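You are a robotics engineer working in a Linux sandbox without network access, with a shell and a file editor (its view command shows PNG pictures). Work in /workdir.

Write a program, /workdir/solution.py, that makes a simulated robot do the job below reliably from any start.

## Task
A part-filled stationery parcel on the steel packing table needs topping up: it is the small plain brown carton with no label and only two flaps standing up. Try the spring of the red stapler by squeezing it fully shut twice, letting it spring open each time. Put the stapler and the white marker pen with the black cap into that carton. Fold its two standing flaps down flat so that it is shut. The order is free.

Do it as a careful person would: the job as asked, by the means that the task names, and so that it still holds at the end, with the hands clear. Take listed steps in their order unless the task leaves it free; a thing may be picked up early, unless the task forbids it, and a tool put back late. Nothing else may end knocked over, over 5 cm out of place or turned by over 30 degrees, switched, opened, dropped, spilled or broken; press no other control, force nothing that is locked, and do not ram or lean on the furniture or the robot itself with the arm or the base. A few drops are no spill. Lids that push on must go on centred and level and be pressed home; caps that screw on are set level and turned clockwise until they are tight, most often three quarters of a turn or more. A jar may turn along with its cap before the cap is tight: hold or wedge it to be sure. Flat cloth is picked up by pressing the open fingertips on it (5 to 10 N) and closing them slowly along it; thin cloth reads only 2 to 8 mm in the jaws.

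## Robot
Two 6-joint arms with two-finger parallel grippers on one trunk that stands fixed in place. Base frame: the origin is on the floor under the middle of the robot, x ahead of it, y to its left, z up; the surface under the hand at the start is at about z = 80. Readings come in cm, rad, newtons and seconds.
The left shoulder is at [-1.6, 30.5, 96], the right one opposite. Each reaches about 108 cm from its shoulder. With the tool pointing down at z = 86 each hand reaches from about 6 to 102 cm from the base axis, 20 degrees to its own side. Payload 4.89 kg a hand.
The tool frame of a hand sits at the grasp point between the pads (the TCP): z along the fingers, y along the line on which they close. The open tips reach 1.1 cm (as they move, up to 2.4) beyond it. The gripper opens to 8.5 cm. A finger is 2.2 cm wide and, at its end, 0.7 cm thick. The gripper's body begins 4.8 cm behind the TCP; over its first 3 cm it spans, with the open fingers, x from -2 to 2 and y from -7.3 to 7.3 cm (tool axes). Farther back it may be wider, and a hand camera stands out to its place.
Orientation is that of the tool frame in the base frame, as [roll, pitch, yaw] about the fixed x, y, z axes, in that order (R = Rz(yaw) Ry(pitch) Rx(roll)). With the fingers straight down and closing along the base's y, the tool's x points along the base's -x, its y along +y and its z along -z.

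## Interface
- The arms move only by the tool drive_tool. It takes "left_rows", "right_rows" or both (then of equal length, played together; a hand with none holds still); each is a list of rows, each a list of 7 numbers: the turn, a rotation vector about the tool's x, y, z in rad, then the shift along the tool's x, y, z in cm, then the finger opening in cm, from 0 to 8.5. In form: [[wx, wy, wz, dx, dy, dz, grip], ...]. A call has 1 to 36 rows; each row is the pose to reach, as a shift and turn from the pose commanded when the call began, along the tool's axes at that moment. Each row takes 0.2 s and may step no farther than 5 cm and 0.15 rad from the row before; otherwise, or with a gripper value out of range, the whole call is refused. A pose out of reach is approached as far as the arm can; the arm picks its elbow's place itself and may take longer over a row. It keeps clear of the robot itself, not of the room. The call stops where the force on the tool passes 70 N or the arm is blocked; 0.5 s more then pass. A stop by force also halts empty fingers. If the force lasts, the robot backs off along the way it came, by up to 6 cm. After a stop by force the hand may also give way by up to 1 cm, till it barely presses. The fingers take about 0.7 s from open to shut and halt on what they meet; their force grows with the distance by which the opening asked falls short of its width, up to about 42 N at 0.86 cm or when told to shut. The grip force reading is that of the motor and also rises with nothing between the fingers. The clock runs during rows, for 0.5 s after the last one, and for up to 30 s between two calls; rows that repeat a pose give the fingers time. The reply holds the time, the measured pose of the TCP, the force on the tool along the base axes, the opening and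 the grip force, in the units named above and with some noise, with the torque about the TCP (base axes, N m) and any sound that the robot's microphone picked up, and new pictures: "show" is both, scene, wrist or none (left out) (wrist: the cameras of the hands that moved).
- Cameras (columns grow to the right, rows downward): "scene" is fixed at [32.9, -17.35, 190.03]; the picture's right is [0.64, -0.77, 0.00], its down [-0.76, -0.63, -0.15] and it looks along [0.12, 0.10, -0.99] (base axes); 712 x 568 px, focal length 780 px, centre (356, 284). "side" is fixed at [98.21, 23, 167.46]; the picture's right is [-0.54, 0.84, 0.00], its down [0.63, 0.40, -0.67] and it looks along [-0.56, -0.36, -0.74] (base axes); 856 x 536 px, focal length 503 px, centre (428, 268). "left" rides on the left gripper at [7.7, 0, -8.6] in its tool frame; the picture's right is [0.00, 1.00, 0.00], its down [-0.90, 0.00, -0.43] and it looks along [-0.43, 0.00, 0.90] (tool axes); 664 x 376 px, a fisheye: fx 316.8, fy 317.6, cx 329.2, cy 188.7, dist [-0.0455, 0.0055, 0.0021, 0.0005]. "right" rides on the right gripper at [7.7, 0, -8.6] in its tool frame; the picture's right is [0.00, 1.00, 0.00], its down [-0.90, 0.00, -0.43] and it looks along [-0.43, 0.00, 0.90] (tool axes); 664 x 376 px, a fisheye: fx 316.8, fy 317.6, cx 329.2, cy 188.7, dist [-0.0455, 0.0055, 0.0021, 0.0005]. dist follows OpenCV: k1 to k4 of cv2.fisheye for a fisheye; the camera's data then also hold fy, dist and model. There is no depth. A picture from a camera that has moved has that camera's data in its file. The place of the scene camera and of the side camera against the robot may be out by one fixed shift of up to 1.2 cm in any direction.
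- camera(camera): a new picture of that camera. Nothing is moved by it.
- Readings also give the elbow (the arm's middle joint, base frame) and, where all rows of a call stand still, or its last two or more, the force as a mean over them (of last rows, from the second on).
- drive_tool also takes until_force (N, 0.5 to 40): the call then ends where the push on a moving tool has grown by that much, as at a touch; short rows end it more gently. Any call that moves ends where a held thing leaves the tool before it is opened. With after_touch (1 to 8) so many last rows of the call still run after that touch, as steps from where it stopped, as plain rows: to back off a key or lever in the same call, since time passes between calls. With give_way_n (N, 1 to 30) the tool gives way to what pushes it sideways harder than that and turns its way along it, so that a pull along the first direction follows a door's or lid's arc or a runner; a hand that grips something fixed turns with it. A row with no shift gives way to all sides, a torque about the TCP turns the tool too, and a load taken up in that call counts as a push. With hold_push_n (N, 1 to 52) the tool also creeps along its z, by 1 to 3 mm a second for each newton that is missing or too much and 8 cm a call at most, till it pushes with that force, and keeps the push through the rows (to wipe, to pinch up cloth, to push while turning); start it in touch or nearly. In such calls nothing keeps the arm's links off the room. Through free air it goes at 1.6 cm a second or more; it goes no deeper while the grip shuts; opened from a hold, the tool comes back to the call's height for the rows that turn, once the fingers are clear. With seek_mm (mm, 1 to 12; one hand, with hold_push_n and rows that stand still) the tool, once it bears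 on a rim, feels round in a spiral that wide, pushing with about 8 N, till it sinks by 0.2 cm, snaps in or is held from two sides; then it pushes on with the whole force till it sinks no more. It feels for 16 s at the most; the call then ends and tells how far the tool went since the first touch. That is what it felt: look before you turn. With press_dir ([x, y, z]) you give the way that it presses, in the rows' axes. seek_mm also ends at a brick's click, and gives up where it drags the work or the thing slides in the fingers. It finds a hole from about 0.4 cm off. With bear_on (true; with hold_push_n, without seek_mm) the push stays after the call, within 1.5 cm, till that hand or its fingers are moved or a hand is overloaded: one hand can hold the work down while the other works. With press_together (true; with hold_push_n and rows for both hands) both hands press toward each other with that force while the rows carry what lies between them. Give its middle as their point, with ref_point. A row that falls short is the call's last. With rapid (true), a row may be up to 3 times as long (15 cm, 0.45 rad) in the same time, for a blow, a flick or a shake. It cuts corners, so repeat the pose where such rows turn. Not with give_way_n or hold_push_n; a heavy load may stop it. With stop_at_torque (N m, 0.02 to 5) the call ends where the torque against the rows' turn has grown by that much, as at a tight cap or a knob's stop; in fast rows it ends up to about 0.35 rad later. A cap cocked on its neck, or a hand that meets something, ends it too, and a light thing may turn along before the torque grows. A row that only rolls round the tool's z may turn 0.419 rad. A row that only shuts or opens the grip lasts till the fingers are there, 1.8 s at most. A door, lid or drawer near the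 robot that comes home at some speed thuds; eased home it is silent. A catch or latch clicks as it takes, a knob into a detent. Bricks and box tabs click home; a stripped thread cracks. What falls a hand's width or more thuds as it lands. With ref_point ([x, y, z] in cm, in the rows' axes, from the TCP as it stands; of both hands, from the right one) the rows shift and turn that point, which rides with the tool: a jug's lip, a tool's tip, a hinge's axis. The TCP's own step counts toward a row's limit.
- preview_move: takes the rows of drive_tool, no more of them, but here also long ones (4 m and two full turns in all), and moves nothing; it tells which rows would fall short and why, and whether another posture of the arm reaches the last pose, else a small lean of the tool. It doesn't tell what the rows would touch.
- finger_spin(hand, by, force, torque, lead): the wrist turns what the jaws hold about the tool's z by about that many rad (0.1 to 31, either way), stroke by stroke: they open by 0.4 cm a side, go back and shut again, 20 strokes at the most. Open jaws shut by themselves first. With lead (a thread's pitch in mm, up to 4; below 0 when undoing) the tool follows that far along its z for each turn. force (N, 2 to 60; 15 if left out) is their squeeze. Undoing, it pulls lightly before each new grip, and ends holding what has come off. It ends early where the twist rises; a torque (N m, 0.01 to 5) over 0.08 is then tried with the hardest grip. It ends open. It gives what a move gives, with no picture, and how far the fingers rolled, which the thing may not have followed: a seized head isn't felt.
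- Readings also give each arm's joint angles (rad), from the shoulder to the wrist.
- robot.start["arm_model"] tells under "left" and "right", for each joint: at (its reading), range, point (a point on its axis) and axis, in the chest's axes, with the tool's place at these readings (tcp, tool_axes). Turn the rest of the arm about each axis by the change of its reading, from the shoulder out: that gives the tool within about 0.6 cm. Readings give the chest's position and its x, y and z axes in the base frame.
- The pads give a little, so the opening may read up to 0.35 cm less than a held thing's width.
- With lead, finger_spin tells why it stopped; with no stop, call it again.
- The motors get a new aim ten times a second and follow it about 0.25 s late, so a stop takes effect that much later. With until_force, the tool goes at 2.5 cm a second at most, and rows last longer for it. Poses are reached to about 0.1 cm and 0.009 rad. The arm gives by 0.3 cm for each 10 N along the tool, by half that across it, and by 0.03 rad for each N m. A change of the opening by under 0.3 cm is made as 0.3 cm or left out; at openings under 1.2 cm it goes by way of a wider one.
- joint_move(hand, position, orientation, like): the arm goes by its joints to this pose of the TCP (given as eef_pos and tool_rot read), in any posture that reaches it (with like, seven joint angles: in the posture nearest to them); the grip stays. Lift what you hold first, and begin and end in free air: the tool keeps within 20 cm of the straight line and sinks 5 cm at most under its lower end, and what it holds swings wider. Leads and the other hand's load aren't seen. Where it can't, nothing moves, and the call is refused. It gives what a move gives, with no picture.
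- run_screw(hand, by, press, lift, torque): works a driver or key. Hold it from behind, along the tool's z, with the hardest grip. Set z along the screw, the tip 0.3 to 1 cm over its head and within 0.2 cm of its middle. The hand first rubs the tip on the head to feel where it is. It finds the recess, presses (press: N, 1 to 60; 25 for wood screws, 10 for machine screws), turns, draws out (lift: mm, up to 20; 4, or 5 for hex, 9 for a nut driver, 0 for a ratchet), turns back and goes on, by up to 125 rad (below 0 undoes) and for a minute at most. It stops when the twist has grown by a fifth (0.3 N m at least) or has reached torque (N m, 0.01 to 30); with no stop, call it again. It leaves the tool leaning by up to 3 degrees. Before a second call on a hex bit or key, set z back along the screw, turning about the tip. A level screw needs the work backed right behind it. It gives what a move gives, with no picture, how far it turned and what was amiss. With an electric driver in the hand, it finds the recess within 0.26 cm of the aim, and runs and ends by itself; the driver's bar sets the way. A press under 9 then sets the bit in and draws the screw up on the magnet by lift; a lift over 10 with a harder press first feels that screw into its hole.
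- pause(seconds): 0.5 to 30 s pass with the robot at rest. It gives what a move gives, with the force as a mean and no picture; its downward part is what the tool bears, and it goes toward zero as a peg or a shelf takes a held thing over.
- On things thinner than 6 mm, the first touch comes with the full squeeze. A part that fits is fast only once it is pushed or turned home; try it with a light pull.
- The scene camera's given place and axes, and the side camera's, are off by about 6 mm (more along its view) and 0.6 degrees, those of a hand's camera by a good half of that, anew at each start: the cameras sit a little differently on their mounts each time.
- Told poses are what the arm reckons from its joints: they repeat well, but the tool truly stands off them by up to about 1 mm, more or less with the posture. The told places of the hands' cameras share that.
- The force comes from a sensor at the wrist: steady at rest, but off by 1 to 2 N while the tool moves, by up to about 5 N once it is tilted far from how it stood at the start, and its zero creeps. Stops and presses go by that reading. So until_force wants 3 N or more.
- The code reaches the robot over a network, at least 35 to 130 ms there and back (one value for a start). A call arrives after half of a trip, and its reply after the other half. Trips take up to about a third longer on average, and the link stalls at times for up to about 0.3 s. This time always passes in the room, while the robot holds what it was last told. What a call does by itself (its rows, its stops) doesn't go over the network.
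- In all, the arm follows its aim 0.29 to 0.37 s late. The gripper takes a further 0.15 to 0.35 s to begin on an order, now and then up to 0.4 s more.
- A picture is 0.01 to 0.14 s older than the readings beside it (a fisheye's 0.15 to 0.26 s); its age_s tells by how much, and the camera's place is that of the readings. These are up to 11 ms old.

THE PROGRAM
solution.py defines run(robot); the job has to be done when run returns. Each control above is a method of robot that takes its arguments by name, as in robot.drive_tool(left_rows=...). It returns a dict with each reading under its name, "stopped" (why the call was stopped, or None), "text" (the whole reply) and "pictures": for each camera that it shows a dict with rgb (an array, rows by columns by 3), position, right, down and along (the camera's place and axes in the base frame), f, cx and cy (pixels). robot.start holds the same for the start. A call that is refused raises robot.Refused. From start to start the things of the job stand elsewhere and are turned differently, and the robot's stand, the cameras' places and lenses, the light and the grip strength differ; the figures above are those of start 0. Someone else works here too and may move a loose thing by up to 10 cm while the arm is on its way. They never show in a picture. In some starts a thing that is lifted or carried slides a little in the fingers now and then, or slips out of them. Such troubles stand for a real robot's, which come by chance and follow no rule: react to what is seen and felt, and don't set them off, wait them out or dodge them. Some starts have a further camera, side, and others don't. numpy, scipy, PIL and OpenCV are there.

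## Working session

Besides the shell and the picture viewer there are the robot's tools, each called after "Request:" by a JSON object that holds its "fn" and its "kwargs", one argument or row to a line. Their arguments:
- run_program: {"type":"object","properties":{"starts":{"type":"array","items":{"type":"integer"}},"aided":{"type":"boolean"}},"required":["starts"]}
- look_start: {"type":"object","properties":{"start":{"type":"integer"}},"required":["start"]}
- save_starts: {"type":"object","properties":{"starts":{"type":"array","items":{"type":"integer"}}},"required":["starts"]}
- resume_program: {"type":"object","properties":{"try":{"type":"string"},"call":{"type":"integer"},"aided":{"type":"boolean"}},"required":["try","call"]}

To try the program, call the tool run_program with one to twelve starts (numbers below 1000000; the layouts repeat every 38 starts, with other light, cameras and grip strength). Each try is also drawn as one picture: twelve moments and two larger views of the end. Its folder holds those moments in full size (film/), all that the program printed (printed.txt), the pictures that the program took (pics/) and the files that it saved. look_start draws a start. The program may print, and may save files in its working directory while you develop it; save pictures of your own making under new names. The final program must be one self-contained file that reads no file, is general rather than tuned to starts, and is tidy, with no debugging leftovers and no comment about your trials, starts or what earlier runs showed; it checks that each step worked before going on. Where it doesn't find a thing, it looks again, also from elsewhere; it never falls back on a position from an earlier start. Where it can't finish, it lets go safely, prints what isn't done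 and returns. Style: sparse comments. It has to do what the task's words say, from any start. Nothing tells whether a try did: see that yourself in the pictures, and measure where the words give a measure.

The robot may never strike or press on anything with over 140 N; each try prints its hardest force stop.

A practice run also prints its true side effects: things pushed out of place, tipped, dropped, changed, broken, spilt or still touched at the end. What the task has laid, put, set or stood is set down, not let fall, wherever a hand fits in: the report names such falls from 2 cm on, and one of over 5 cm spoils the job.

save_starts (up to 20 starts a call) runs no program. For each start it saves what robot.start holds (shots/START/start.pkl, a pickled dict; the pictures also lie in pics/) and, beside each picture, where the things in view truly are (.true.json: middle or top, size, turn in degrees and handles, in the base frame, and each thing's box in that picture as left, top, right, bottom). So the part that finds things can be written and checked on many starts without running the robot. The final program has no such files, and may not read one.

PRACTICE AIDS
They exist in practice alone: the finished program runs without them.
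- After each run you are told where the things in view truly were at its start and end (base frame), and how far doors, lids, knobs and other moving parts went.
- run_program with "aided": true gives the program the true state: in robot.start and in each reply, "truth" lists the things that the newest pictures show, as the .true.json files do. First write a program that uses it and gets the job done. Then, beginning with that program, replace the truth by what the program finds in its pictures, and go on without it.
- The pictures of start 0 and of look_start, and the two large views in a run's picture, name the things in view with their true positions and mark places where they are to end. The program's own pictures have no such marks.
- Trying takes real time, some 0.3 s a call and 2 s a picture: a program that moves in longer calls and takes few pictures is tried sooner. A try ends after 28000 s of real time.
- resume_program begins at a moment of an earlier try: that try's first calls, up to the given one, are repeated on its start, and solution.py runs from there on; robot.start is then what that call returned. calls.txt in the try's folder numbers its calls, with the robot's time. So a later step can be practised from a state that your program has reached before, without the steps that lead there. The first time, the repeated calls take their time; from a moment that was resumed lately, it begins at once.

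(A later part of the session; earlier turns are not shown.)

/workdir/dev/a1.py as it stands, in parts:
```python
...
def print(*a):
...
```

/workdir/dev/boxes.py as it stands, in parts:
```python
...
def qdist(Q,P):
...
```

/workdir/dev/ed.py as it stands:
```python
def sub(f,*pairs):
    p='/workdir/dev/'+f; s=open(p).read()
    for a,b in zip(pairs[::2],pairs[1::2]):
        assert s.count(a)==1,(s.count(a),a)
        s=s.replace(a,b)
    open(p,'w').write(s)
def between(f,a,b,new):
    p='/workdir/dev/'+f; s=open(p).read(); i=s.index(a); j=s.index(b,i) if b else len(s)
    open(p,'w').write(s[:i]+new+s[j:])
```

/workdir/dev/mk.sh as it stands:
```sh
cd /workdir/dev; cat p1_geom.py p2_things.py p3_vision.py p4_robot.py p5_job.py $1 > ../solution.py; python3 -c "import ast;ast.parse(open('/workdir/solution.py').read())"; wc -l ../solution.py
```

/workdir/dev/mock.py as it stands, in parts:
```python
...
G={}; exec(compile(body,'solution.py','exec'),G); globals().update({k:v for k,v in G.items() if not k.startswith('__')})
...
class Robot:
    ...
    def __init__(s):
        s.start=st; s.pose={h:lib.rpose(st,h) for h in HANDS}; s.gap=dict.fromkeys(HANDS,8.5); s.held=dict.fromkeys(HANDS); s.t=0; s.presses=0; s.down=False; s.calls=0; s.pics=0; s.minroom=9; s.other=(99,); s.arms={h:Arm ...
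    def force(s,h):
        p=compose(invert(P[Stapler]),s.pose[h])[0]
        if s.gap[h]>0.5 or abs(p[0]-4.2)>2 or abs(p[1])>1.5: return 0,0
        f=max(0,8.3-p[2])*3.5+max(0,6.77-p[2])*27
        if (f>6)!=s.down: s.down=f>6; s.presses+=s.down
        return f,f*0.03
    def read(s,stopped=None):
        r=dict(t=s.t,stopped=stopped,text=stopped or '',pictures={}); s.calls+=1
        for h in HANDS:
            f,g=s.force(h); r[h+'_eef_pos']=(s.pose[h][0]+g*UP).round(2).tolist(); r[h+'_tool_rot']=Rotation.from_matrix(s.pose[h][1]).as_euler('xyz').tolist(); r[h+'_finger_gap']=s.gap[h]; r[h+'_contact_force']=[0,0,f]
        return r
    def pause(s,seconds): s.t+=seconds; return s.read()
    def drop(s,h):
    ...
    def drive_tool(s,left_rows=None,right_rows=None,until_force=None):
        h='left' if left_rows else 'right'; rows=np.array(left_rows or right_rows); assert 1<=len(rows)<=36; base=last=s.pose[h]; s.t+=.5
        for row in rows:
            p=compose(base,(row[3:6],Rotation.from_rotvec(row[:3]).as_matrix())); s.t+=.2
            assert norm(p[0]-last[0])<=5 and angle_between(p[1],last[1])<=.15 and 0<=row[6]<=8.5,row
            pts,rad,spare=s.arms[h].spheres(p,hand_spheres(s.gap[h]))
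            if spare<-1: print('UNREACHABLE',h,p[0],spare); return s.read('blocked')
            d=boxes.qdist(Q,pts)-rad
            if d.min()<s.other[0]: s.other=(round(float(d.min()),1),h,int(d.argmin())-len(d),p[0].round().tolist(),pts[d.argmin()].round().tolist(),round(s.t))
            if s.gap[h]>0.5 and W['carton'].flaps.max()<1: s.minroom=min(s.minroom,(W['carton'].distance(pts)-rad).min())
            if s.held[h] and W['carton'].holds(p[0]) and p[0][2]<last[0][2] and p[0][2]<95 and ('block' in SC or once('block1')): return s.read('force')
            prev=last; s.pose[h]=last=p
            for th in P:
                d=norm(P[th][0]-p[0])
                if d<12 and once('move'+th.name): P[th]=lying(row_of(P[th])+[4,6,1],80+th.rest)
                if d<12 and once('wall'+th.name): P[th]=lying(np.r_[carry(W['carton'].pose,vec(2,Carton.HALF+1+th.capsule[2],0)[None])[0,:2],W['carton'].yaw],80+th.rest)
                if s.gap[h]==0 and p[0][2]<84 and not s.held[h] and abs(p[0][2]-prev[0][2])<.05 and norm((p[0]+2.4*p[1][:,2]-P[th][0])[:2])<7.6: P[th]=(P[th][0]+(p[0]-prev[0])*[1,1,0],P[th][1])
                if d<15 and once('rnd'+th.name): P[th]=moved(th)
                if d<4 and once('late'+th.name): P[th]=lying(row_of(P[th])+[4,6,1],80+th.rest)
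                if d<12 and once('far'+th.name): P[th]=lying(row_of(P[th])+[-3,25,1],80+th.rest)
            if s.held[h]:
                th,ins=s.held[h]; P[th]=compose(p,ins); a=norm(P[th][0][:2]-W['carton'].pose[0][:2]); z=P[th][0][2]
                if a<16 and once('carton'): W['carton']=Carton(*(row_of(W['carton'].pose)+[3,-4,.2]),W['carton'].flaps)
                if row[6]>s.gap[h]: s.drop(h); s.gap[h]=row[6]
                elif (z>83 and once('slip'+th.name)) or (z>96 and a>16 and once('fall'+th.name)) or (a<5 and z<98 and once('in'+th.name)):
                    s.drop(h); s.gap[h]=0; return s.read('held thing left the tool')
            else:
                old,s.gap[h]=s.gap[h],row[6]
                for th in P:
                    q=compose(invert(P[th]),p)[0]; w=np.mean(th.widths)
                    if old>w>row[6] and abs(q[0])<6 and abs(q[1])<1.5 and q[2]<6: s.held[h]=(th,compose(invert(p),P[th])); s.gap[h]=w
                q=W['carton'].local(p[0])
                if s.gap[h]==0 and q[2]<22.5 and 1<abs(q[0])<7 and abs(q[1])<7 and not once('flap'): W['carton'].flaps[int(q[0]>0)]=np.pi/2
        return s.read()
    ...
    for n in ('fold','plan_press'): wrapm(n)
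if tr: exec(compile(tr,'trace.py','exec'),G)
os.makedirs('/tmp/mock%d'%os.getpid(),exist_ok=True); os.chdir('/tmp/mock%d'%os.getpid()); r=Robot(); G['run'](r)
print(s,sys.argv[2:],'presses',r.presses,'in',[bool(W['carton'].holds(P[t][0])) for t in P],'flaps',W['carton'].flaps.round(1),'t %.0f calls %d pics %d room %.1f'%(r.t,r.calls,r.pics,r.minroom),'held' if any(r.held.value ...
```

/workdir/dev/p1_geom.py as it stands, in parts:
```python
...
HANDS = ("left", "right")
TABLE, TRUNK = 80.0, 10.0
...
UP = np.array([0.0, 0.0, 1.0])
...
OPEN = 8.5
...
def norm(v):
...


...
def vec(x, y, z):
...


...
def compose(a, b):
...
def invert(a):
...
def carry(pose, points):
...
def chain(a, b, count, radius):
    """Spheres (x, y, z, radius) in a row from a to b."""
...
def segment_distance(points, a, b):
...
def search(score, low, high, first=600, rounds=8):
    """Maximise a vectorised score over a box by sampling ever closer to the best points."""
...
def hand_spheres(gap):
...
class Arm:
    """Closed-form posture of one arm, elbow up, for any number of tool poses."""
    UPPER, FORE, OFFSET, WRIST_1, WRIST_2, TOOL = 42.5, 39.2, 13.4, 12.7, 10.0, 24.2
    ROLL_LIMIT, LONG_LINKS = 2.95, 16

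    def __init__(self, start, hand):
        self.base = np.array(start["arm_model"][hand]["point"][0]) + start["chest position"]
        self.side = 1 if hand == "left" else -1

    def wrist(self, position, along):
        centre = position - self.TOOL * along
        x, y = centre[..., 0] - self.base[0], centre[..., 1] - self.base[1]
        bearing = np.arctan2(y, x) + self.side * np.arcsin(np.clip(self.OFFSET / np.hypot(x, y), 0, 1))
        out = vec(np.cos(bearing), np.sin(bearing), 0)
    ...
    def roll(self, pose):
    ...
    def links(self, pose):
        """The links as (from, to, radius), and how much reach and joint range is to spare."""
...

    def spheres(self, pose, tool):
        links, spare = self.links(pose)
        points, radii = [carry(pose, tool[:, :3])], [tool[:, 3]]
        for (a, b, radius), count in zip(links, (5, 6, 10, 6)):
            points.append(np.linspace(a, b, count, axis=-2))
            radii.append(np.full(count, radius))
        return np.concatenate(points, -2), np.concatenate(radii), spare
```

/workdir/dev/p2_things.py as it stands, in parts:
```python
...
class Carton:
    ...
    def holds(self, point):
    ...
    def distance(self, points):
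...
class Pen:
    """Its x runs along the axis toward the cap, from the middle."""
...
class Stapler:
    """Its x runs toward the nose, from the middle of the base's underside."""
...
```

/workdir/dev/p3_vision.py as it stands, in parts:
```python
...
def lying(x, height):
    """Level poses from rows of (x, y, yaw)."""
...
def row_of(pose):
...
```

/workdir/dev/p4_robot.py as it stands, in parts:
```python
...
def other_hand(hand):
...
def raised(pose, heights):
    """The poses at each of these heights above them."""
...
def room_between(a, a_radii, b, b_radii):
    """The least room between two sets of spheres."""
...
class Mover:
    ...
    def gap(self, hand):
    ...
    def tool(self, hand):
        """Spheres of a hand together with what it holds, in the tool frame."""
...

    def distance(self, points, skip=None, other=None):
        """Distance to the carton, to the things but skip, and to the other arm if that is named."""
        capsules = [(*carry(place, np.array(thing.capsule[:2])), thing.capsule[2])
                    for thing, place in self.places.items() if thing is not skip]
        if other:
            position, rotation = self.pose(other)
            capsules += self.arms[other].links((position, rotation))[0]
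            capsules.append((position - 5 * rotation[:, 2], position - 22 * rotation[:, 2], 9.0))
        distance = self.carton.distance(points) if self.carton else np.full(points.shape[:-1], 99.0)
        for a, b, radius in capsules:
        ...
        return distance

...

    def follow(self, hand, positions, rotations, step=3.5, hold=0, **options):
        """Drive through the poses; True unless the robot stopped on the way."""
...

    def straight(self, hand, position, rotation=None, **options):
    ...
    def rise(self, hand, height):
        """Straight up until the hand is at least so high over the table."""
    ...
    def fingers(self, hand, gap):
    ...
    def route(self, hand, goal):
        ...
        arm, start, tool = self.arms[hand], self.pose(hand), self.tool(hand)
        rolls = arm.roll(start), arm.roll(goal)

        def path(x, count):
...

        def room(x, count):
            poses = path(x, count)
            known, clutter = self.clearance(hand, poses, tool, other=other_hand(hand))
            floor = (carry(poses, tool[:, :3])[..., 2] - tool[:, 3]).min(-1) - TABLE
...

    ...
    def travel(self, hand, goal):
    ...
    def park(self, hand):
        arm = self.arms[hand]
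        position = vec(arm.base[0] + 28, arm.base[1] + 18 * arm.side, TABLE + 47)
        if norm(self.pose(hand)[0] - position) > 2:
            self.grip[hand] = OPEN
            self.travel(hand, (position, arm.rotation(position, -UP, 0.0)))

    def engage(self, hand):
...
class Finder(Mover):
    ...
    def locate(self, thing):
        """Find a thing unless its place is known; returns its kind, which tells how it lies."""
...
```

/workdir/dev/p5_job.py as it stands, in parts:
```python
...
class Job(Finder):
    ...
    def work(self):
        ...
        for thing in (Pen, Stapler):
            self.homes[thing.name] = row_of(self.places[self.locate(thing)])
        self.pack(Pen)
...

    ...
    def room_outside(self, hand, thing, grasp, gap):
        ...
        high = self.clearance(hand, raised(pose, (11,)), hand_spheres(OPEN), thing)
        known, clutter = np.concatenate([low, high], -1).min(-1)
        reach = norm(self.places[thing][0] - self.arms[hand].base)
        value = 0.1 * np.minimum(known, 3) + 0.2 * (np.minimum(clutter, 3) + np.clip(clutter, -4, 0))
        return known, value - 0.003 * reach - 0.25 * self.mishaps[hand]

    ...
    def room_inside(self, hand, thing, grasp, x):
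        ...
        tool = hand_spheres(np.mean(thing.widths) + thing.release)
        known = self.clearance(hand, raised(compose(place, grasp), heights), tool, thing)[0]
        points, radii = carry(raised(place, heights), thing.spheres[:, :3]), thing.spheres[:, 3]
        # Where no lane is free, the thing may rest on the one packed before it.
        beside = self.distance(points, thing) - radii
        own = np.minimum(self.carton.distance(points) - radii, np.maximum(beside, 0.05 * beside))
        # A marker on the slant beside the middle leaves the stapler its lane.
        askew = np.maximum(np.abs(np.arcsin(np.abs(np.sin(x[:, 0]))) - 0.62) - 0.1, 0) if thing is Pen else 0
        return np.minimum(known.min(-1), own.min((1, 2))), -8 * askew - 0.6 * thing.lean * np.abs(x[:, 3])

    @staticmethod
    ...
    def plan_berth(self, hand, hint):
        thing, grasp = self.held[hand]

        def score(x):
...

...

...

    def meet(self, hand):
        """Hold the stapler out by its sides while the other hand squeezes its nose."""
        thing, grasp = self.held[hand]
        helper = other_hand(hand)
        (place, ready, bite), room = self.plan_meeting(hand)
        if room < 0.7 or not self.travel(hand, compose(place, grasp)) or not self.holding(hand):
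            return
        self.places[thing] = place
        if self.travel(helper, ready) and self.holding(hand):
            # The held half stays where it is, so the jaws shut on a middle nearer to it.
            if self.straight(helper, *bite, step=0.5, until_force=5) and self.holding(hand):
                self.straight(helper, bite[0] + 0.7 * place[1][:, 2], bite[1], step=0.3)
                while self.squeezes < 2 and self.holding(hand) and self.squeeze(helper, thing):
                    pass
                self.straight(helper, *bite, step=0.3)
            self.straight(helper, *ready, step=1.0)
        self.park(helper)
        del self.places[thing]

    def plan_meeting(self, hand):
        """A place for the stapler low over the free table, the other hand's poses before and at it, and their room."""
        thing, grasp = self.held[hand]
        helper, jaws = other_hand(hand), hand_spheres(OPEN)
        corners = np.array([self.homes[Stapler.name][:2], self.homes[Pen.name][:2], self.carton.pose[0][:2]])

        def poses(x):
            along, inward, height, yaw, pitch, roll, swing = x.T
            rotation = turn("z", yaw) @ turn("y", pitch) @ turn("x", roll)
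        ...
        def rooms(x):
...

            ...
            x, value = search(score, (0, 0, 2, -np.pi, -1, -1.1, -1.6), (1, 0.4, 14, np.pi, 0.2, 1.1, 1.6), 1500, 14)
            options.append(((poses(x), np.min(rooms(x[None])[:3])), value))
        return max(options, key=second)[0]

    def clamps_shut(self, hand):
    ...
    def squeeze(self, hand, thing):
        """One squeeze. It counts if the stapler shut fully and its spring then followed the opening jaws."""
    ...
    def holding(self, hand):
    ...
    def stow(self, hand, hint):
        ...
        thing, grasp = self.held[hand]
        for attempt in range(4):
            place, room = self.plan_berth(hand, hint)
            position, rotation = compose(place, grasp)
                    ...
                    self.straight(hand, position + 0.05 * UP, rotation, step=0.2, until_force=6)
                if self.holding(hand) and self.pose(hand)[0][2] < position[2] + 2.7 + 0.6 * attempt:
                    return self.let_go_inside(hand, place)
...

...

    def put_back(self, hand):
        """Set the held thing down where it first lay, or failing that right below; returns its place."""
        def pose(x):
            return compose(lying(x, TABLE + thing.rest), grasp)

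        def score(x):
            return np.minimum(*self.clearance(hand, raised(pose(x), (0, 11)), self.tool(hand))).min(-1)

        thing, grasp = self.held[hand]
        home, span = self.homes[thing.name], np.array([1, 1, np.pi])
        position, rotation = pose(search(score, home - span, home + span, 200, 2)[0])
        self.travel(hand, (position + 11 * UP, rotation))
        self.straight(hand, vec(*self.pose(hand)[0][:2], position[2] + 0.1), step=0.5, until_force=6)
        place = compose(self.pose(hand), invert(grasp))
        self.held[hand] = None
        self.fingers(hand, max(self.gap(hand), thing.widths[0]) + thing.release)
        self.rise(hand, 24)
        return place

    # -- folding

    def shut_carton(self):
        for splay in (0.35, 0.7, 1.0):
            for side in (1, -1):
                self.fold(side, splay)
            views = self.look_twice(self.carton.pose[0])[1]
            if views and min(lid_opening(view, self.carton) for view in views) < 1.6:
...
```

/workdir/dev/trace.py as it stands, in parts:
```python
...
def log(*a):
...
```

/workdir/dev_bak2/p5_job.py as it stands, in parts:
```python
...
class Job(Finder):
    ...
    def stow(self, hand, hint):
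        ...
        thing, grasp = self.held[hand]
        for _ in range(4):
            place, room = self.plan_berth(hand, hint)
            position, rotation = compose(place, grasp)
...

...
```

```bash
cd /workdir; nproc; free -g | head -2; cat dev/all.sh dev/scen.sh; python3 - <<'EOF'
import re
s=open('/workdir/dev/mock.py').read()
a=s.index("    def force(s,h):"); b=s.index("    def pause(s,seconds)")
s=s[:a]+'''    def read(s,stopped=None):
        r=dict(t=s.t,stopped=stopped,text=stopped or '',pictures={}); s.calls+=1
        for h in HANDS:
            r[h+'_eef_pos']=s.pose[h][0].round(2).tolist(); r[h+'_tool_rot']=Rotation.from_matrix(s.pose[h][1]).as_euler('xyz').tolist(); r[h+'_finger_gap']=s.gap[h]; r[h+'_contact_force']=[0,0,0]; r[h+'_gripper_force']=s.gf[h]
        return r
'''+s[b:]
s=s.replace("s.minroom=9;","s.minroom=9; s.gf=dict.fromkeys(HANDS,0); s.armarm=(99,); s.falls=[]; s.picks=[]; s.loadroom=9;")
s=s.replace("            d=boxes.qdist(Q,pts)-rad\n","""            d=boxes.qdist(Q,pts)-rad
            oh=other_hand(h); op,orad,_=s.arms[oh].spheres(s.pose[oh],hand_spheres(s.gap[oh])); aa=room_between(pts,rad,op,orad)
            if aa<s.armarm[0] and not (s.held[oh] and norm(p[0]-s.pose[oh][0])<12): s.armarm=(round(float(aa),1),h,p[0].round().tolist(),round(s.t))
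            if aa<0.3: print('ARMS MEET',h,p[0],aa); return s.read('blocked')
""")
s=s.replace("                if row[6]>s.gap[h]: s.drop(h); s.gap[h]=row[6]\n","""                s.loadroom=min(s.loadroom,(W['carton'].distance(carry(P[th],th.spheres[:,:3]))-th.spheres[:,3]).min())
                if row[6]>s.gap[h]:
                    s.drop(h); s.gap[h]=row[6]
                    if z-P[th][0][2]>1: s.falls.append(round(z-P[th][0][2],1))
""")
s=s.replace("""                old,s.gap[h]=s.gap[h],row[6]
                for th in P:
""","""                old,s.gap[h]=s.gap[h],row[6]; s.gf[h]=0
                if s.held[oh] and s.held[oh][0] is Stapler and norm(compose(invert(P[Stapler]),p)[0]-[4.8,0,3.5])<1.5:
                    s.gap[h]=max(row[6],4.45); s.gf[h]=38 if row[6]<4 else 2.5 if row[6]<5.9 else 0; s.presses+=bool(s.gap[h]<4.5<old); continue
                for th in P:
""")
s=s.replace("s.gap[h]=w\n","s.gap[h]=w; s.picks.append(h[0])\n")
s=s.replace("if tr: exec","""B=[]; _pb=Job.plan_berth
def pb(self,*a):
    r=_pb(self,*a); B.append(round(float(r[1]),2)); return r
Job.plan_berth=pb
G['RNG']=np.random.default_rng(sum(int(k[4:]) for k in SC if k[:4]=='seed'))
if tr: exec""")
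s=s[:s.index("print(s,sys.argv[2:]")]+"""ok=r.presses==2 and all(W['carton'].holds(P[t][0]) for t in P) and W['carton'].flaps.min()>1.5
print(s,*sys.argv[2:],'OK' if ok else 'FAIL sq%d'%r.presses,''.join(r.picks),'B',B,'calls %d room %.1f load %.1f'%(r.calls,r.minroom,r.loadroom),'FALLS'*bool(r.falls),*r.falls,'held' if any(r.held.values()) else '','other',r.other[0],'arms',r.armarm[:3],os.getcwd()[5:])
"""
open('/workdir/dev/mock.py','w').write(s)
EOF
time OMP_NUM_THREADS=1 python3 dev/mock.py 26
```

```text
2
               total        used        free      shared  buff/cache   available
Mem:               3           0           3           0           0           3
cd /workdir
# usage: all.sh "starts" scenario...
S=$1; shift; X="$*"
for s in $S; do echo "$s $X"; done | sed 's/ *$//' | xargs -P2 -L1 sh -c 'OMP_NUM_THREADS=1 python3 dev/mock.py "$@" 2>&1 | grep -v "EVENT\|^Done" | tail -3 | tr "\n" " " | sed "s/presses 2 in .True, True. flaps .1.6 1.6./ok/; s/\/tmp\/mock//; s/\.0\([],]\)/\1/g; s/\[[^]]*\] ok/ok/; s/calls [0-9]* pics [0-9]*//" | cut -c1-230; echo' _
cd /workdir
printf '%s\n' "0 movemarker movestapler" "26 latemarker latestapler" "36 farmarker farstapler" "1 slipmarker slipstapler" "3 fallmarker fallstapler" "7 inmarker instapler" "8 carton" "9 block1" "10 block" "11 blind" "12 wrongway" "14 hidden" "15 flap" "16 gonemarker" "17 gonecarton" | xargs -P2 -L1 sh -c 'python3 dev/mock.py "$@" 2>&1 | grep -v EVENT | tail -4 | tr "\n" " " | cut -c1-330; echo' _
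Done.
26 OK ll B [1.38, 1.19] calls 86 room 1.4 load 1.0   other 5.1 arms (6.9, 'right', [46.0, 32.0, 106.0]) mock11631
real	0m17.457s
user	0m16.365s
sys	0m0.933s
```

```bash
cd /workdir/dev; cat > x1.py <<'EOF'
from ed import *
sub('p1_geom.py',
'''    ROLL_LIMIT, LONG_LINKS = 2.95, 16
''','''    ROLL_LIMIT, LONG_LINKS = 2.95, 16
    HAND = ((0, 0, -11), (0, 0, -25), 4.5), ((0, -5, -7), (0, 5, -7), 3.5), ((-4, 0, -10), (8, 0, -10), 3), ((0, -3, -1), (0, 3, -1), 3.5)
''',
'''        self.side = 1 if hand == "left" else -1
''','''        self.side = 1 if hand == "left" else -1
        position = vec(self.base[0] + 28, self.base[1] + 18 * self.side, TABLE + 47)
        self.parked = position, self.rotation(position, -UP, 0.0)
''',
'''    def spheres(self, pose, tool):
''','''    def capsules(self, pose, margin=0):
        """The links and the hand at one pose, as (from, to, radius)."""
        hand = [(*carry(pose, np.array([a, b])), radius) for a, b, radius in self.HAND]
        return [(a, b, radius + margin) for a, b, radius in self.links(pose)[0] + hand]

    def spheres(self, pose, tool):
''')
between('p4_robot.py','    def distance(self, points, skip=None, other=None):','    def follow(',
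'''    def distance(self, points, skip=None, capsules=()):
        """Distance to the carton, to the things but skip, and to these further capsules."""
        things = [(*carry(place, np.array(thing.capsule[:2])), thing.capsule[2])
                  for thing, place in self.places.items() if thing is not skip]
        distance = self.carton.distance(points) if self.carton else np.full(points.shape[:-1], 99.0)
        for a, b, radius in (*things, *capsules):
            distance = np.minimum(distance, segment_distance(points, a, b) - radius)
        return distance

    def clearance(self, hand, pose, tool, skip=None, capsules=()):
        """Least room left to known things or the arm's limits, and least room left to the clutter."""
        points, radii, spare = self.arms[hand].spheres(pose, tool)
        known = (self.distance(points, skip, capsules) - radii).min(-1)
        return np.minimum(known, spare), (self.clutter.distance(points) - radii).min(-1)

    def room_to_parked(self, hand, pose):
        """Room of an arm to the other one when that is parked, less a margin."""
        other = self.arms[other_hand(hand)]
        points, radii, _ = self.arms[hand].spheres(pose, ROUGH_HAND)
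        return np.min([(segment_distance(points, a, b) - radii).min(-1) - radius for a, b, radius in other.capsules(other.parked)], 0) - 4

''')
sub('p4_robot.py',
'''        rolls = arm.roll(start), arm.roll(goal)
''','''        rolls, other = (arm.roll(start), arm.roll(goal)), other_hand(hand)
        capsules = self.arms[other].capsules(self.pose(other))
''',
"self.clearance(hand, poses, tool, other=other_hand(hand))","self.clearance(hand, poses, tool, capsules=capsules)",
'''        arm = self.arms[hand]
        position = vec(arm.base[0] + 28, arm.base[1] + 18 * arm.side, TABLE + 47)
        if norm(self.pose(hand)[0] - position) > 2:
            self.grip[hand] = OPEN
            self.travel(hand, (position, arm.rotation(position, -UP, 0.0)))
''','''        if norm(self.pose(hand)[0] - self.arms[hand].parked[0]) > 2:
            self.grip[hand] = OPEN
            self.travel(hand, self.arms[hand].parked)
''',
"self.arms[hand].spheres(pose, ROUGH_HAND)","self.arms[hand].spheres(pose, chain((0, 0, -6), (0, 0, -24), 3, 7))")
sub('p1_geom.py','def capsules(self, pose, margin=0):','def capsules(self, pose):',
'''        hand = [(*carry(pose, np.array([a, b])), radius) for a, b, radius in self.HAND]
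        return [(a, b, radius + margin) for a, b, radius in self.links(pose)[0] + hand]
''','''        return self.links(pose)[0] + [(*carry(pose, np.array([a, b])), radius) for a, b, radius in self.HAND]
''')
sub('p5_job.py',
'''        known, clutter = np.concatenate([low, high], -1).min(-1)
''','''        known, clutter = np.concatenate([low, high], -1).min(-1)
        known = np.minimum(known, self.room_to_parked(hand, raised(pose, (11,)))[..., 0])
''',
'''        known = self.clearance(hand, raised(compose(place, grasp), heights), tool, thing)[0]
        points, radii = carry(raised(place, heights), thing.spheres[:, :3]), thing.spheres[:, 3]
        # Where no lane is free, the thing may rest on the one packed before it.
        beside = self.distance(points, thing) - radii
        own = np.minimum(self.carton.distance(points) - radii, np.maximum(beside, 0.05 * beside))
''','''        known = self.clearance(hand, raised(compose(place, grasp), heights), tool, thing)[0].min(-1)
        points, radii = carry(raised(place, heights), thing.spheres[:, :3]), thing.spheres[:, 3]
        known = np.minimum(known, (self.carton.distance(points) - radii).min((1, 2)))
        # Where no lane is free, the thing is rather to rest on the one packed before it than to graze the carton.
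        beside = (self.distance(points, thing) - radii).min((1, 2))
        grazing = np.maximum(0.9 - known, 0)
''',
'''        return np.minimum(known.min(-1), own.min((1, 2))), -8 * askew - 0.6 * thing.lean * np.abs(x[:, 3])
''','''        return np.minimum(known, np.maximum(beside, 0.05 * beside)), -2 * grazing - 8 * askew - 0.6 * thing.lean * np.abs(x[:, 3])
''',
"for attempt in range(4):\n            place, room","for _ in range(4):\n            place, room",
" + 2.7 + 0.6 * attempt:"," + 2.7:")
between('p5_job.py','    def meet(self, hand):','        thing, grasp = self.held[hand]\n        helper, jaws',
'''    def meet(self, hand):
        """Hold the stapler out by its sides, at the first place that the other hand can come to."""
        thing, grasp = self.held[hand]
        helper, met = other_hand(hand), False
        for place, ready, bite in self.plan_meetings(hand):
            if not met and self.holding(hand) and self.travel(hand, compose(place, grasp)):
                self.places[thing] = place
                met = self.holding(hand) and self.travel(helper, ready)
                if met:
                    self.squeeze_nose(hand, ready, bite)
                self.park(helper)
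                del self.places[thing]

    def squeeze_nose(self, hand, ready, bite):
        """The other hand comes from ready to bite, squeezes the stapler that this hand holds, and goes back."""
        thing, helper = self.held[hand][0], other_hand(hand)
        if self.holding(hand) and self.straight(helper, *bite, step=0.5, until_force=5):
            # The held half stays where it is, so the jaws shut on a middle nearer to it.
            self.straight(helper, bite[0] + 0.7 * self.places[thing][1][:, 2], bite[1], step=0.3)
            while self.squeezes < 2 and self.holding(hand) and self.squeeze(helper, thing):
                pass
            self.straight(helper, *bite, step=0.3)
        self.straight(helper, *ready, step=1.0)

    def plan_meetings(self, hand):
        """Places for the stapler low over the free table, the best first, with the other hand's poses before and at it."""
''')
sub('p5_job.py',
'''            options.append(((poses(x), np.min(rooms(x[None])[:3])), value))
        return max(options, key=second)[0]
''','''            if np.min(rooms(x[None])[:3]) > 0.7:
                options.append((poses(x), value))
        return [meeting for meeting, _ in sorted(options, key=second, reverse=True)]
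''')
between('p5_job.py','    def put_back(self, hand):','    # -- folding',
'''    def put_back(self, hand):
        """Set the held thing down where it first lay, or else on toward where the other thing lay; returns its place."""
        def pose(x):
            spot = home + x[..., :1] * (sum(self.homes.values()) - 2 * home)
            return compose(lying(vec(spot[..., 0], spot[..., 1], x[..., 1]), TABLE + thing.rest), grasp)

        def score(x):
            poses = raised(pose(x), (0, 11))
            room = np.min([*self.clearance(hand, poses, self.tool(hand)), self.room_to_parked(hand, poses)], (0, 2))
            return np.minimum(room, 6) - 4 * x[:, 0]

        (thing, grasp), home = self.held[hand], self.homes[self.held[hand][0].name]
        for onward in (0, 0.3, 0.6, 0.9):
            position, rotation = pose(search(score, (onward, -np.pi), (1, np.pi), 400, 3)[0])
            self.travel(hand, (position + 11 * UP, rotation))
            self.straight(hand, vec(*self.pose(hand)[0][:2], position[2] + 0.1), step=0.5, until_force=6)
            if self.pose(hand)[0][2] < position[2] + 2.5 or not self.holding(hand) or onward == 0.9:
                break
            self.rise(hand, 24)
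        place = compose(self.pose(hand), invert(grasp))
        self.held[hand] = None
        self.fingers(hand, max(self.gap(hand), thing.widths[0]) + thing.release)
        self.rise(hand, 24)
        return place

''')
sub('p5_job.py',"self.homes[thing.name] = row_of(self.places[self.locate(thing)])","self.homes[thing.name] = self.places[self.locate(thing)][0][:2]",
"np.array([self.homes[Stapler.name][:2], self.homes[Pen.name][:2], self.carton.pose[0][:2]])","np.array([self.homes[Stapler.name], self.homes[Pen.name], self.carton.pose[0][:2]])")
sub('trace.py',"plan_meeting ","plan_meetings ","e[:90]","e[:140]")
EOF
python3 x1.py; sh mk.sh; cd ..; cat > dev/all.sh <<'EOF'
cd /workdir
# usage: all.sh "starts" scenario...
S=$1; shift; X="$*"
for s in $S; do echo "$s $X"; done | sed 's/ *$//' | xargs -P2 -L1 sh -c 'OMP_NUM_THREADS=1 python3 dev/mock.py "$@" 2>&1 | grep -v "EVENT\|^Done" | tail -3 | tr "\n" " " | sed "s/\.0\([],]\)/\1/g" | cut -c1-230; echo' _
EOF
python3 - <<'EOF'
import sys; sys.path.insert(0,'/workdir/dev')
from lib import *
for gap in (3.5,8.5):
    S=hand_spheres(gap); d=np.min([segment_distance(S[:,:3],np.array(a,float),np.array(b,float))+S[:,3]-r for a,b,r in Arm.HAND],0); print(d.max(), S[d>0.2])
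EOF
time sh dev/all.sh "$(seq 0 5) $(seq 7 37)"
```

```text
1415 ../solution.py
2.0 [[  0.     0.   -27.5    4.  ]
 [ -1.03  -4.7   -3.99   0.95]
 [  1.03  -4.7   -3.99   0.95]
 [ -1.03   4.7   -3.99   0.95]
 [  1.03   4.7   -3.99   0.95]]
2.0 [[  0.     0.   -27.5    4.  ]
 [ -1.    -6.55  -3.9    0.95]
 [  1.    -6.55  -3.9    0.95]
 [ -1.     6.55  -3.9    0.95]
 [  1.     6.55  -3.9    0.95]]
1 OK ll B [1.27, 1.29] calls 88 room 1.1 load 1.1   other 1.1 arms (3, 'right', [43, 18, 95]) mock11665 

0 OK ll B [1.35, 1.17] calls 90 room 1.2 load 1.1   other 6.1 arms (0.6, 'right', [48, 18, 95]) mock11666 

2 OK ll B [1.33, 1.18] calls 89 room 1.3 load 1.0   other 5.2 arms (2.9, 'right', [43, 28, 95]) mock11680 

3 OK ll B [1.21, 1.17] calls 94 room 1.2 load 1.1   other 10.6 arms (5.4, 'right', [45, 11, 100]) mock11688 

4 OK lr B [1.17, 1.03] calls 89 room 1.0 load 0.8   other 8.9 arms (8.1, 'left', [49, 2, 97]) mock11696 

5 OK ll B [1.35, 1.18] calls 86 room 1.2 load 1.0   other 3.6 arms (6.6, 'right', [49, 9, 107]) mock11703 

7 OK lr B [1.3, -0.07] calls 86 room -0.0 load 0.9   other 9.4 arms (4.4, 'left', [55, 0, 96]) mock11713 

8 OK ll B [1.36, 1.17] calls 87 room 1.1 load 1.0   other 7.8 arms (6.7, 'right', [45, 27, 103]) mock11721 

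10 OK ll B [1.4, 1.21] calls 90 room 1.1 load 1.0   other 5.5 arms (6.8, 'right', [42, 3, 94]) mock11738 

9 OK ll B [1.38, 1.17] calls 94 room 1.1 load 1.0   other 5.2 arms (6.8, 'right', [52, 20, 103]) mock11729 

11 OK ll B [1.27, 1.19] calls 89 room 1.0 load 0.9   other 5.8 arms (7.1, 'right', [55, 18, 106]) mock11746 

12 OK lr B [1.25, 0.97] calls 90 room 1.0 load 0.9   other 4.1 arms (7.3, 'left', [48, 6, 98]) mock11754 

13 OK ll B [1.24, 1.2] calls 89 room 1.0 load 1.1   other 7.0 arms (1.7, 'right', [37, 11, 98]) mock11762 

14 OK ll B [1.3, 1] calls 91 room 1.0 load 0.8   other 1.7 arms (8.3, 'right', [40, 6, 93]) mock11770 

15 OK ll B [1.34, 1.17] calls 94 room 1.1 load 1.0   other 5.2 arms (6.4, 'right', [50, 18, 102]) mock11778 

16 OK lr B [0.78, 0.82] calls 90 room 0.7 load 0.4   other 10.6 arms (4.6, 'left', [60, 14, 94]) mock11786 

17 OK ll B [1.36, 1.19] calls 92 room 1.3 load 1.1   other 7.7 arms (7.5, 'right', [53, 27, 104]) mock11794 

18 OK lll B [1.3, 1.19] calls 116 room 1.1 load 0.9   other 6.6 arms (6.7, 'right', [52, 21, 103]) mock11802 

19 OK ll B [1.04, 1.08] calls 90 room 0.5 load 0.9   other 10.7 arms (7.2, 'right', [45, 1, 107]) mock11810 

21 OK lr B [1.14, 1.21] calls 87 room 1.0 load 0.7   other 2.1 arms (7, 'left', [59, 9, 93]) mock11826 

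22 OK ll B [1.45, 1.22] calls 90 room 1.2 load 1.1   other 4.7 arms (5.2, 'right', [43, 16, 95]) mock11834 

20 OK llll B [1.39, 1.17] calls 139 room 1.0 load 1.1   other 6.3 arms (2.9, 'right', [41, 29, 98]) mock11818 

23 OK lr B [1.2, 1.14] calls 88 room 1.1 load 0.8   other 1.7 arms (6.9, 'left', [59, 19, 95]) mock11843 

24 OK ll B [1.25, 1.32] calls 90 room 1.0 load 1.0   other 10.0 arms (7.2, 'right', [43, 22, 93]) mock11851 

25 OK lr B [1.25, 0.96] calls 89 room 1.0 load 0.9   other 6.7 arms (6.7, 'left', [50, 2, 99]) mock11859 

26 OK ll B [1.35, 1.2] calls 86 room 1.3 load 1.1   other 5.1 arms (6.5, 'right', [46, 31, 106]) mock11867 

27 OK ll B [1.33, 1.2] calls 90 room 1.1 load 1.0   other 1.5 arms (3.4, 'right', [42, 28, 95]) mock11875 

28 OK ll B [1.34, 1.22] calls 90 room 1.1 load 1.1   other 5.9 arms (2.1, 'right', [41, 20, 95]) mock11884 

29 OK lr B [1.29, 1.02] calls 85 room 0.9 load 0.9   other 12.8 arms (7.3, 'left', [41, 5, 94]) mock11892 

30 OK lr B [1.33, 1.14] calls 91 room 0.8 load 1.1   other 1.8 arms (7.4, 'left', [53, 36, 98]) mock11900 

31 OK ll B [1.32, 1.2] calls 87 room 1.1 load 1.1   other 5.9 arms (5.9, 'right', [42, 26, 107]) mock11908 

32 OK lr B [1.5, 1.08] calls 90 room 1.1 load 1.1   other 4.4 arms (7.2, 'left', [56, 10, 94]) mock11916 

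33 OK ll B [1.22, 1.18] calls 90 room 1.1 load 0.9   other 8.9 arms (6.5, 'right', [42, 11, 95]) mock11924 

35 OK ll B [1.28, 1.21] calls 83 room 1.2 load 1.0   other 6.3 arms (7.4, 'right', [48, 31, 105]) mock11940 

34 OK ll B [1.27, 1.19] calls 95 room 1.1 load 0.9   other 5.2 arms (8.5, 'right', [53, 13, 97]) mock11932 

36 OK lr B [1.31, -0.07] calls 86 room 0.9 load 0.9   other 12.3 arms (4.3, 'left', [50, -9, 98]) mock11948 

37 OK ll B [1.29, 1.2] calls 84 room 1.1 load 1.2   other 8.6 arms (6.8, 'right', [52, 32, 105]) mock11956 

real	8m12.042s
user	15m13.402s
sys	0m44.363s
```

```bash
cd /workdir/dev; cat > x1.py <<'EOF'
from ed import *
sub('p1_geom.py',"HAND = ((0, 0, -11), (0, 0, -25), 4.5), ((0, -5, -7), (0, 5, -7), 3.5), ((-4, 0, -10), (8, 0, -10), 3), ((0, -3, -1), (0, 3, -1), 3.5)",
"HAND = ((0, 0, -11), (0, 0, -27), 4.3), ((0, -5, -6.3), (0, 5, -6.3), 3.8), ((-4, 0, -10), (8, 0, -10), 3), ((0, -3, -1), (0, 3, -1), 3.2)")
EOF
python3 x1.py; sh mk.sh trace.py; cd ..; cat >> solution.py <<'EOF'
_route=Job.route
def _r2(s,hand,goal):
    r=_route(s,hand,goal)
    if not r[2]:
        o=other_hand(hand); caps=s.arms[o].capsules(s.pose(o)); pts,rad,spare=s.arms[hand].spheres(r[:2],s.tool(hand))
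        log('spare',spare[::4]); log('things',(s.distance(pts)-rad).min(-1)[::4]); log('arm',np.min([(segment_distance(pts,a,b)-rad).min(-1)-q for a,b,q in caps],0)[::4]); log('goal',s.clearance(hand,goal,s.tool(hand),capsules=caps), 'rolls', s.arms[hand].roll(s.pose(hand)), s.arms[hand].roll(goal))
    return r
Job.route=_r2
EOF
for s in 18 20; do (OMP_NUM_THREADS=1 python3 dev/mock.py $s | tail -1 > /tmp/o$s; cat /tmp/o$s; grep -v "refit\|fit_carton\|merge\|pic \|still_there.*True\|confirm\|close_in\|fit_flaps" /tmp/$(awk '{print $NF}' /tmp/o$s)/out.txt | sed -n '/> pack stapler/,/> stow/p' | cut -c1-200 > /tmp/p$s) & done; wait; cat /tmp/p18 /tmp/p20
```

```text
1486 ../solution.py
18 OK lll B [1.3, 1.19] calls 116 room 1.1 load 0.9   other 6.6 arms (6.7, 'right', [52.0, 21.0, 103.0]) mock11986
20 OK llll B [1.39, 1.17] calls 139 room 1.0 load 1.1   other 6.3 arms (2.9, 'right', [41.0, 29.0, 98.0]) mock11987
> pack stapler t=86
 plan_grasp stapler = (left ([0.06 0.   4.8 ]) ([0.06 0.   4.8 ]) [ 0.66  1.   -0.72  0.18])
 > pick_up left stapler ([0.06 0.   4.8 ]) ([0.06 0.   4.8 ]) t=86
 < pick_up True
 > try_spring left t=107
  > meet left t=107
   plan_meetings left = ((([48.53 19.72 84.75]) ([41.22 28.19 95.46]) ([48.04 24.48 87.67])) (([50.43 24.76 84.87]) ([41.77 31.55 95.58]) ([49.27 29.37 87.84])) (([50.01 27.05 85.2 ]) ([42.31 33.8  95
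   spare [12.93  8.74  7.81  9.82 14.03 14.68 13.9  12.5  11.12  9.77  8.46  7.2   6.    4.9   3.99]
   things [19.77 20.97 23.47 27.12 26.38 23.26 19.58 15.81 10.15  6.14  3.81  8.23  5.07  4.42  4.15]
   arm [43.61 43.79 45.   45.35 45.25 41.21 34.23 27.33 22.31 18.13 11.85  6.81  3.16  0.82 -3.54]
   goal (np.float64(-7.3179857740786005), np.float64(11.140991490011068)) rolls -6.106226641544588e-16 2.465862336501295
   travel right ([41.22 28.19 95.46]) = False
   spare [13.54 11.15 10.66 11.82 13.48 12.71 13.8  15.59 17.33 16.09 14.29 11.98  9.38  6.83  4.72]
   things [19.56 19.57 19.98 20.8  21.98 23.41 24.88 26.57 23.6  16.85 10.35  5.46  3.46  5.1   6.7 ]
   arm [45.14 44.85 45.61 46.62 47.18 47.12 46.53 45.98 45.54 45.46 45.43 36.24 23.69  9.89 -4.86]
   goal (np.float64(-6.78454431136525), np.float64(11.148292652137204)) rolls -6.106226641544588e-16 -0.8571970703898637
   travel right ([41.77 31.55 95.58]) = False
   spare [13.11  9.28  7.73  8.66 11.25 14.37 16.46 16.7  15.71 14.47 12.93 11.08  8.99  6.87  5.07]
   things [19.76 20.6  21.89 23.62 25.44 27.11 26.58 22.84 16.85 10.18  4.29  1.27  0.76  0.56  5.81]
   arm [44.75 44.85 45.48 45.92 45.9  45.78 45.48 45.4  45.48 45.35 39.66 31.29 21.22  9.33 -3.78]
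   goal (np.float64(-6.209876293191164), np.float64(11.146892884165837)) rolls -6.106226641544588e-16 -0.7556444641193318
   travel right ([42.31 33.8  95.48]) = False
   spare [12.22  5.5   2.35  1.59  2.21  4.    6.38  9.19 11.49  9.96  8.51  7.2   6.08  5.18  4.48]
   things [19.8  20.92 22.87 24.37 22.32 20.73 16.26 11.06  6.73  4.62  3.19  2.43  2.    4.65  4.72]
   arm [33.7  32.55 35.59 40.39 42.1  39.58 37.06 33.35 29.58 24.21 19.19 14.53  7.69  1.06 -1.89]
   goal (np.float64(-3.117566759376607), np.float64(11.172983147473701)) rolls -6.106226641544588e-16 -2.6159555748250445
   travel right ([37.42 29.53 97.76]) = False
  < meet None
  > put_back left t=125
  < put_back ([44.04 29.17 80.1 ])
  > trace stapler ([44.04 29.17 80.1 ]) t=141
   > find stapler t=141
   < find True
  < trace None
 < try_spring False
 plan_grasp stapler = (left ([0.14 0.   4.81]) ([0.14 0.   4.81]) [ 0.66  1.02 -0.73 -0.2 ])
 > pick_up left stapler ([0.14 0.   4.81]) ([0.14 0.   4.81]) t=156
 < pick_up True
 > try_spring left t=170
  > meet left t=170
   plan_meetings left = ((([52.51 28.08 84.86]) ([41.55 31.99 94.71]) ([49.85 32.26 87.49])) (([49.95 21.95 90.16]) ([ 51.4   19.9  105.52]) ([52.97 22.21 94.88])) (([49.93 28.94 90.94]) ([ 52.09  27.
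   spare [13.63 11.24 10.05  9.67  8.08  5.79  4.12  3.61  4.82  8.02 10.17  7.19  5.96  5.13  4.57]
   things [19.85 20.96 22.27 23.68 23.7  21.81 20.04 18.11 15.98 12.93  9.57  6.35  4.18  7.84  7.44]
   arm [46.27 45.53 45.66 45.9  45.88 45.71 45.84 46.03 44.95 39.52 33.02 25.42 17.18  9.22 -1.65]
   goal (np.float64(-7.735785884752842), np.float64(11.14680288063861)) rolls -6.106226641544588e-16 1.84725699995332
   travel right ([41.55 31.99 94.71]) = False
   > squeeze right stapler t=201
    grip_force right = 38
      gap 4.45 F [0 0 0] other 3.45 
    clamps_shut right = True
    grip_force right = 2.50
      gap 5.3500000000000005 F [0 0 0] other 3.45 
   < squeeze True
   > squeeze right stapler t=207
    grip_force right = 38
      gap 4.45 F [0 0 0] other 3.45 
    clamps_shut right = True
    grip_force right = 2.50
      gap 5.3500000000000005 F [0 0 0] other 3.45 
   < squeeze True
  < meet None
 < try_spring True
 > stow left [ 0.66  1.02 -0.73 -0.2 ] t=224
> pack stapler t=91
 plan_grasp stapler = (left ([-0.01  0.    4.79]) ([-0.01  0.    4.79]) [ 0.62  0.86 -0.74  0.35])
 > pick_up left stapler ([-0.01  0.    4.79]) ([-0.01  0.    4.79]) t=91
 < pick_up True
 > try_spring left t=106
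  > meet left t=106
   plan_meetings left = ((([51.1  21.9  84.45]) ([46.67 29.39 96.18]) ([52.41 26.6  87.22])) (([51.7  17.07 85.02]) ([44.88 25.62 96.03]) ([51.48 21.72 88.14])) (([51.44 18.66 86.07]) ([45.34 26.78 98
   spare [12.41 10.13 14.88 13.98 12.94 12.52 12.66 13.19 12.49 11.39 10.24  9.04  7.77  6.79  6.49]
   things [25.13 29.02 24.69 22.85 20.23 16.76 13.32 11.    5.89  2.05  1.74  2.43  2.66  1.61  4.32]
   arm [42.84 44.26 45.22 37.85 31.52 27.25 24.5  23.17 20.67 16.84 12.6   7.92  3.27  0.78 -1.99]
   goal (np.float64(-6.548639226864761), np.float64(11.693828371045289)) rolls 3.885780590073828e-16 -0.5231888450396784
   travel right ([46.67 29.39 96.18]) = False
   spare [12.12  5.59  4.68  8.65 14.13 15.14 12.97 10.77  8.65  6.7   4.97  4.39  4.26  4.13  4.06]
   things [24.69 26.01 29.11 25.3  21.27 16.75 12.36  8.35  3.83  2.42  4.31  3.76  2.95  3.51  4.21]
   arm [42.48 41.34 43.78 45.19 39.7  33.16 27.92 21.04 16.93 10.47  5.33  3.24  0.9   0.81 -2.4 ]
   goal (np.float64(-5.810991033398401), np.float64(11.59220753447816)) rolls 3.885780590073828e-16 2.4723445514461284
   travel right ([44.88 25.62 96.03]) = False
   spare [13.73 12.62 12.85 11.82 12.   12.8  13.86 13.16 11.75 10.33  8.92  7.55  6.26  5.11  4.67]
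   things [24.84 26.53 28.96 30.11 26.51 23.19 19.69 14.57  9.2   4.83  2.97  2.81  4.79  4.65  3.71]
   arm [43.52 44.58 45.31 45.31 45.24 44.79 38.4  32.88 28.83 21.63 14.31  9.08  4.84  1.17 -3.53]
   goal (np.float64(-7.964484114299488), np.float64(11.619013472043974)) rolls 3.885780590073828e-16 2.5457296052925975
   travel right ([45.34 26.78 98.24]) = False
   spare [13.35 12.02 14.65 17.21 15.95 14.44 12.84 11.22  9.62  8.07  6.58  5.34  5.08  4.86  4.74]
   things [24.98 27.63 23.31 17.82 13.93 10.98  9.07  7.88  4.26  2.2   3.15  3.9   2.82  4.61  4.36]
   arm [44.36 44.81 45.42 45.26 42.51 37.24 33.35 28.74 23.24 17.94 12.9   7.8   3.73  0.73 -3.54]
   goal (np.float64(-7.843104220117635), np.float64(11.513432586143729)) rolls 3.885780590073828e-16 -0.6841263887152832
   travel right ([43.56 30.41 96.39]) = False
  < meet None
  > put_back left t=120
  < put_back ([49.03 37.07 80.1 ])
  > trace stapler ([49.03 37.07 80.1 ]) t=135
   > find stapler t=135
   < find True
  < trace None
 < try_spring False
 plan_grasp stapler = (left ([-0.03  0.    4.79]) ([-0.03  0.    4.79]) [ 0.61  0.84 -0.76 -0.25])
 > pick_up left stapler ([-0.03  0.    4.79]) ([-0.03  0.    4.79]) t=148
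 < pick_up True
 > try_spring left t=163
  > meet left t=163
   plan_meetings left = ((([51.37 20.75 84.43]) ([45.93 29.2  95.59]) ([52.05 25.58 87.2 ])) (([50.78 23.4  84.43]) ([46.04 30.36 96.21]) ([51.97 28.12 87.22])) (([50.44 20.51 84.53]) ([46.13 29.15 95
   spare [11.66  4.59  5.05 10.34 13.61 14.01 14.86 13.39 11.56  9.75  7.99  6.33  5.36  5.18  5.08]
   things [24.77 26.82 31.15 29.6  26.8  22.45 17.21 12.79  7.67  5.07  3.38  5.5   2.43  3.53  4.12]
   arm [42.8  42.69 44.89 43.88 36.99 30.89 26.13 22.48 17.6  15.98 10.69  6.14  3.04  0.57 -2.65]
   goal (np.float64(-6.577850748579451), np.float64(11.611997425549362)) rolls 3.885780590073828e-16 2.5885321261580656
   travel right ([45.93 29.2  95.59]) = False
   spare [12.08  6.96  8.82 14.6  17.46 16.61 15.67 14.68 13.67 12.62 11.54 10.39  9.17  7.9   6.71]
   things [24.88 27.52 22.91 18.81 14.68 10.05  6.58  4.05  4.29  3.83  2.58  5.75  2.84  2.89  4.45]
   arm [42.71 42.75 44.88 41.46 34.56 28.94 25.54 22.7  19.35 15.   11.33  7.19  4.46  0.89 -2.11]
   goal (np.float64(-6.133795186959585), np.float64(11.663176336865995)) rolls 3.885780590073828e-16 2.583894443886839
   travel right ([46.04 30.36 96.21]) = False
   spare [12.6  10.18 12.42  9.59  7.84  7.03  7.95 10.84  8.76  6.4   6.28  6.11  5.9   5.72  5.67]
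   things [25.06 28.58 29.06 27.84 26.25 23.59 19.87 15.66 10.03  4.2   2.76  1.35  4.07  3.35  4.28]
   arm [42.79 44.28 45.05 42.42 37.   32.9  29.78 26.65 23.3  16.87 13.55  9.97  4.82  1.   -3.13]
   goal (np.float64(-7.6145125749699405), np.float64(11.649817698101725)) rolls 3.885780590073828e-16 -0.4609720321066225
   travel right ([46.13 29.15 95.89]) = False
   spare [13.6  11.12 10.    8.18  6.68  5.77  5.56  6.26  8.11 11.29 13.08 10.66  9.3   8.3   7.57]
   things [24.76 25.81 27.11 26.37 23.81 21.81 20.13 18.5  16.82 14.61 12.36  9.19  5.74  9.39  9.52]
   arm [46.13 45.11 45.2  45.16 45.11 45.4  45.61 45.78 46.03 43.27 36.81 29.48 21.01 11.75 -0.85]
   goal (np.float64(-7.033669593204914), np.float64(11.50800060779451)) rolls 3.885780590073828e-16 -1.1382238134920082
   travel right ([41.64 32.32 95.96]) = False
  < meet None
  > put_back left t=176
  < put_back ([49.04 37.07 80.1 ])
  > trace stapler ([49.04 37.07 80.1 ]) t=196
   > find stapler t=196
   < find True
  < trace None
 < try_spring False
 plan_grasp stapler = (left ([-0.07  0.    4.8 ]) ([-0.07  0.    4.8 ]) [-2.53 -0.81  0.76 -0.64])
 > pick_up left stapler ([-0.07  0.    4.8 ]) ([-0.07  0.    4.8 ]) t=211
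 < pick_up True
 > try_spring left t=229
  > meet left t=229
   plan_meetings left = ((([50.93 23.13 85.04]) ([45.89 30.05 96.12]) ([51.79 28.31 87.  ])) (([50.04 29.17 86.23]) ([41.05 29.   99.08]) ([46.84 31.65 90.1 ])) (([49.32 32.02 85.7 ]) ([39.63 30.99 97
   spare [17.15 16.83 13.52 11.56 10.96 11.55 13.63 17.38 10.54  5.95  6.82 11.1   8.48  7.21  7.1 ]
   things [24.96 26.11 26.74 27.1  27.35 27.57 27.82 28.23 29.3  25.39 20.24 16.63 11.82  9.09 11.75]
   arm [45.33 47.69 48.27 48.24 48.03 47.6  46.8  45.39 44.33 44.73 39.65 29.39 16.82  3.35 -7.48]
   goal (np.float64(-7.4000067186615865), np.float64(11.687290603105364)) rolls 3.885780590073828e-16 2.399510394311252
   travel right ([45.89 30.05 96.12]) = False
   > squeeze right stapler t=255
    grip_force right = 38
      gap 4.45 F [0 0 0] other 3.45 
    clamps_shut right = True
    grip_force right = 2.50
      gap 5.3500000000000005 F [0 0 0] other 3.45 
   < squeeze True
   > squeeze right stapler t=261
    grip_force right = 38
      gap 4.45 F [0 0 0] other 3.45 
    clamps_shut right = True
    grip_force right = 2.50
      gap 5.3500000000000005 F [0 0 0] other 3.45 
   < squeeze True
  < meet None
 < try_spring True
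 > stow left [-2.53 -0.81  0.76 -0.64] t=281
```

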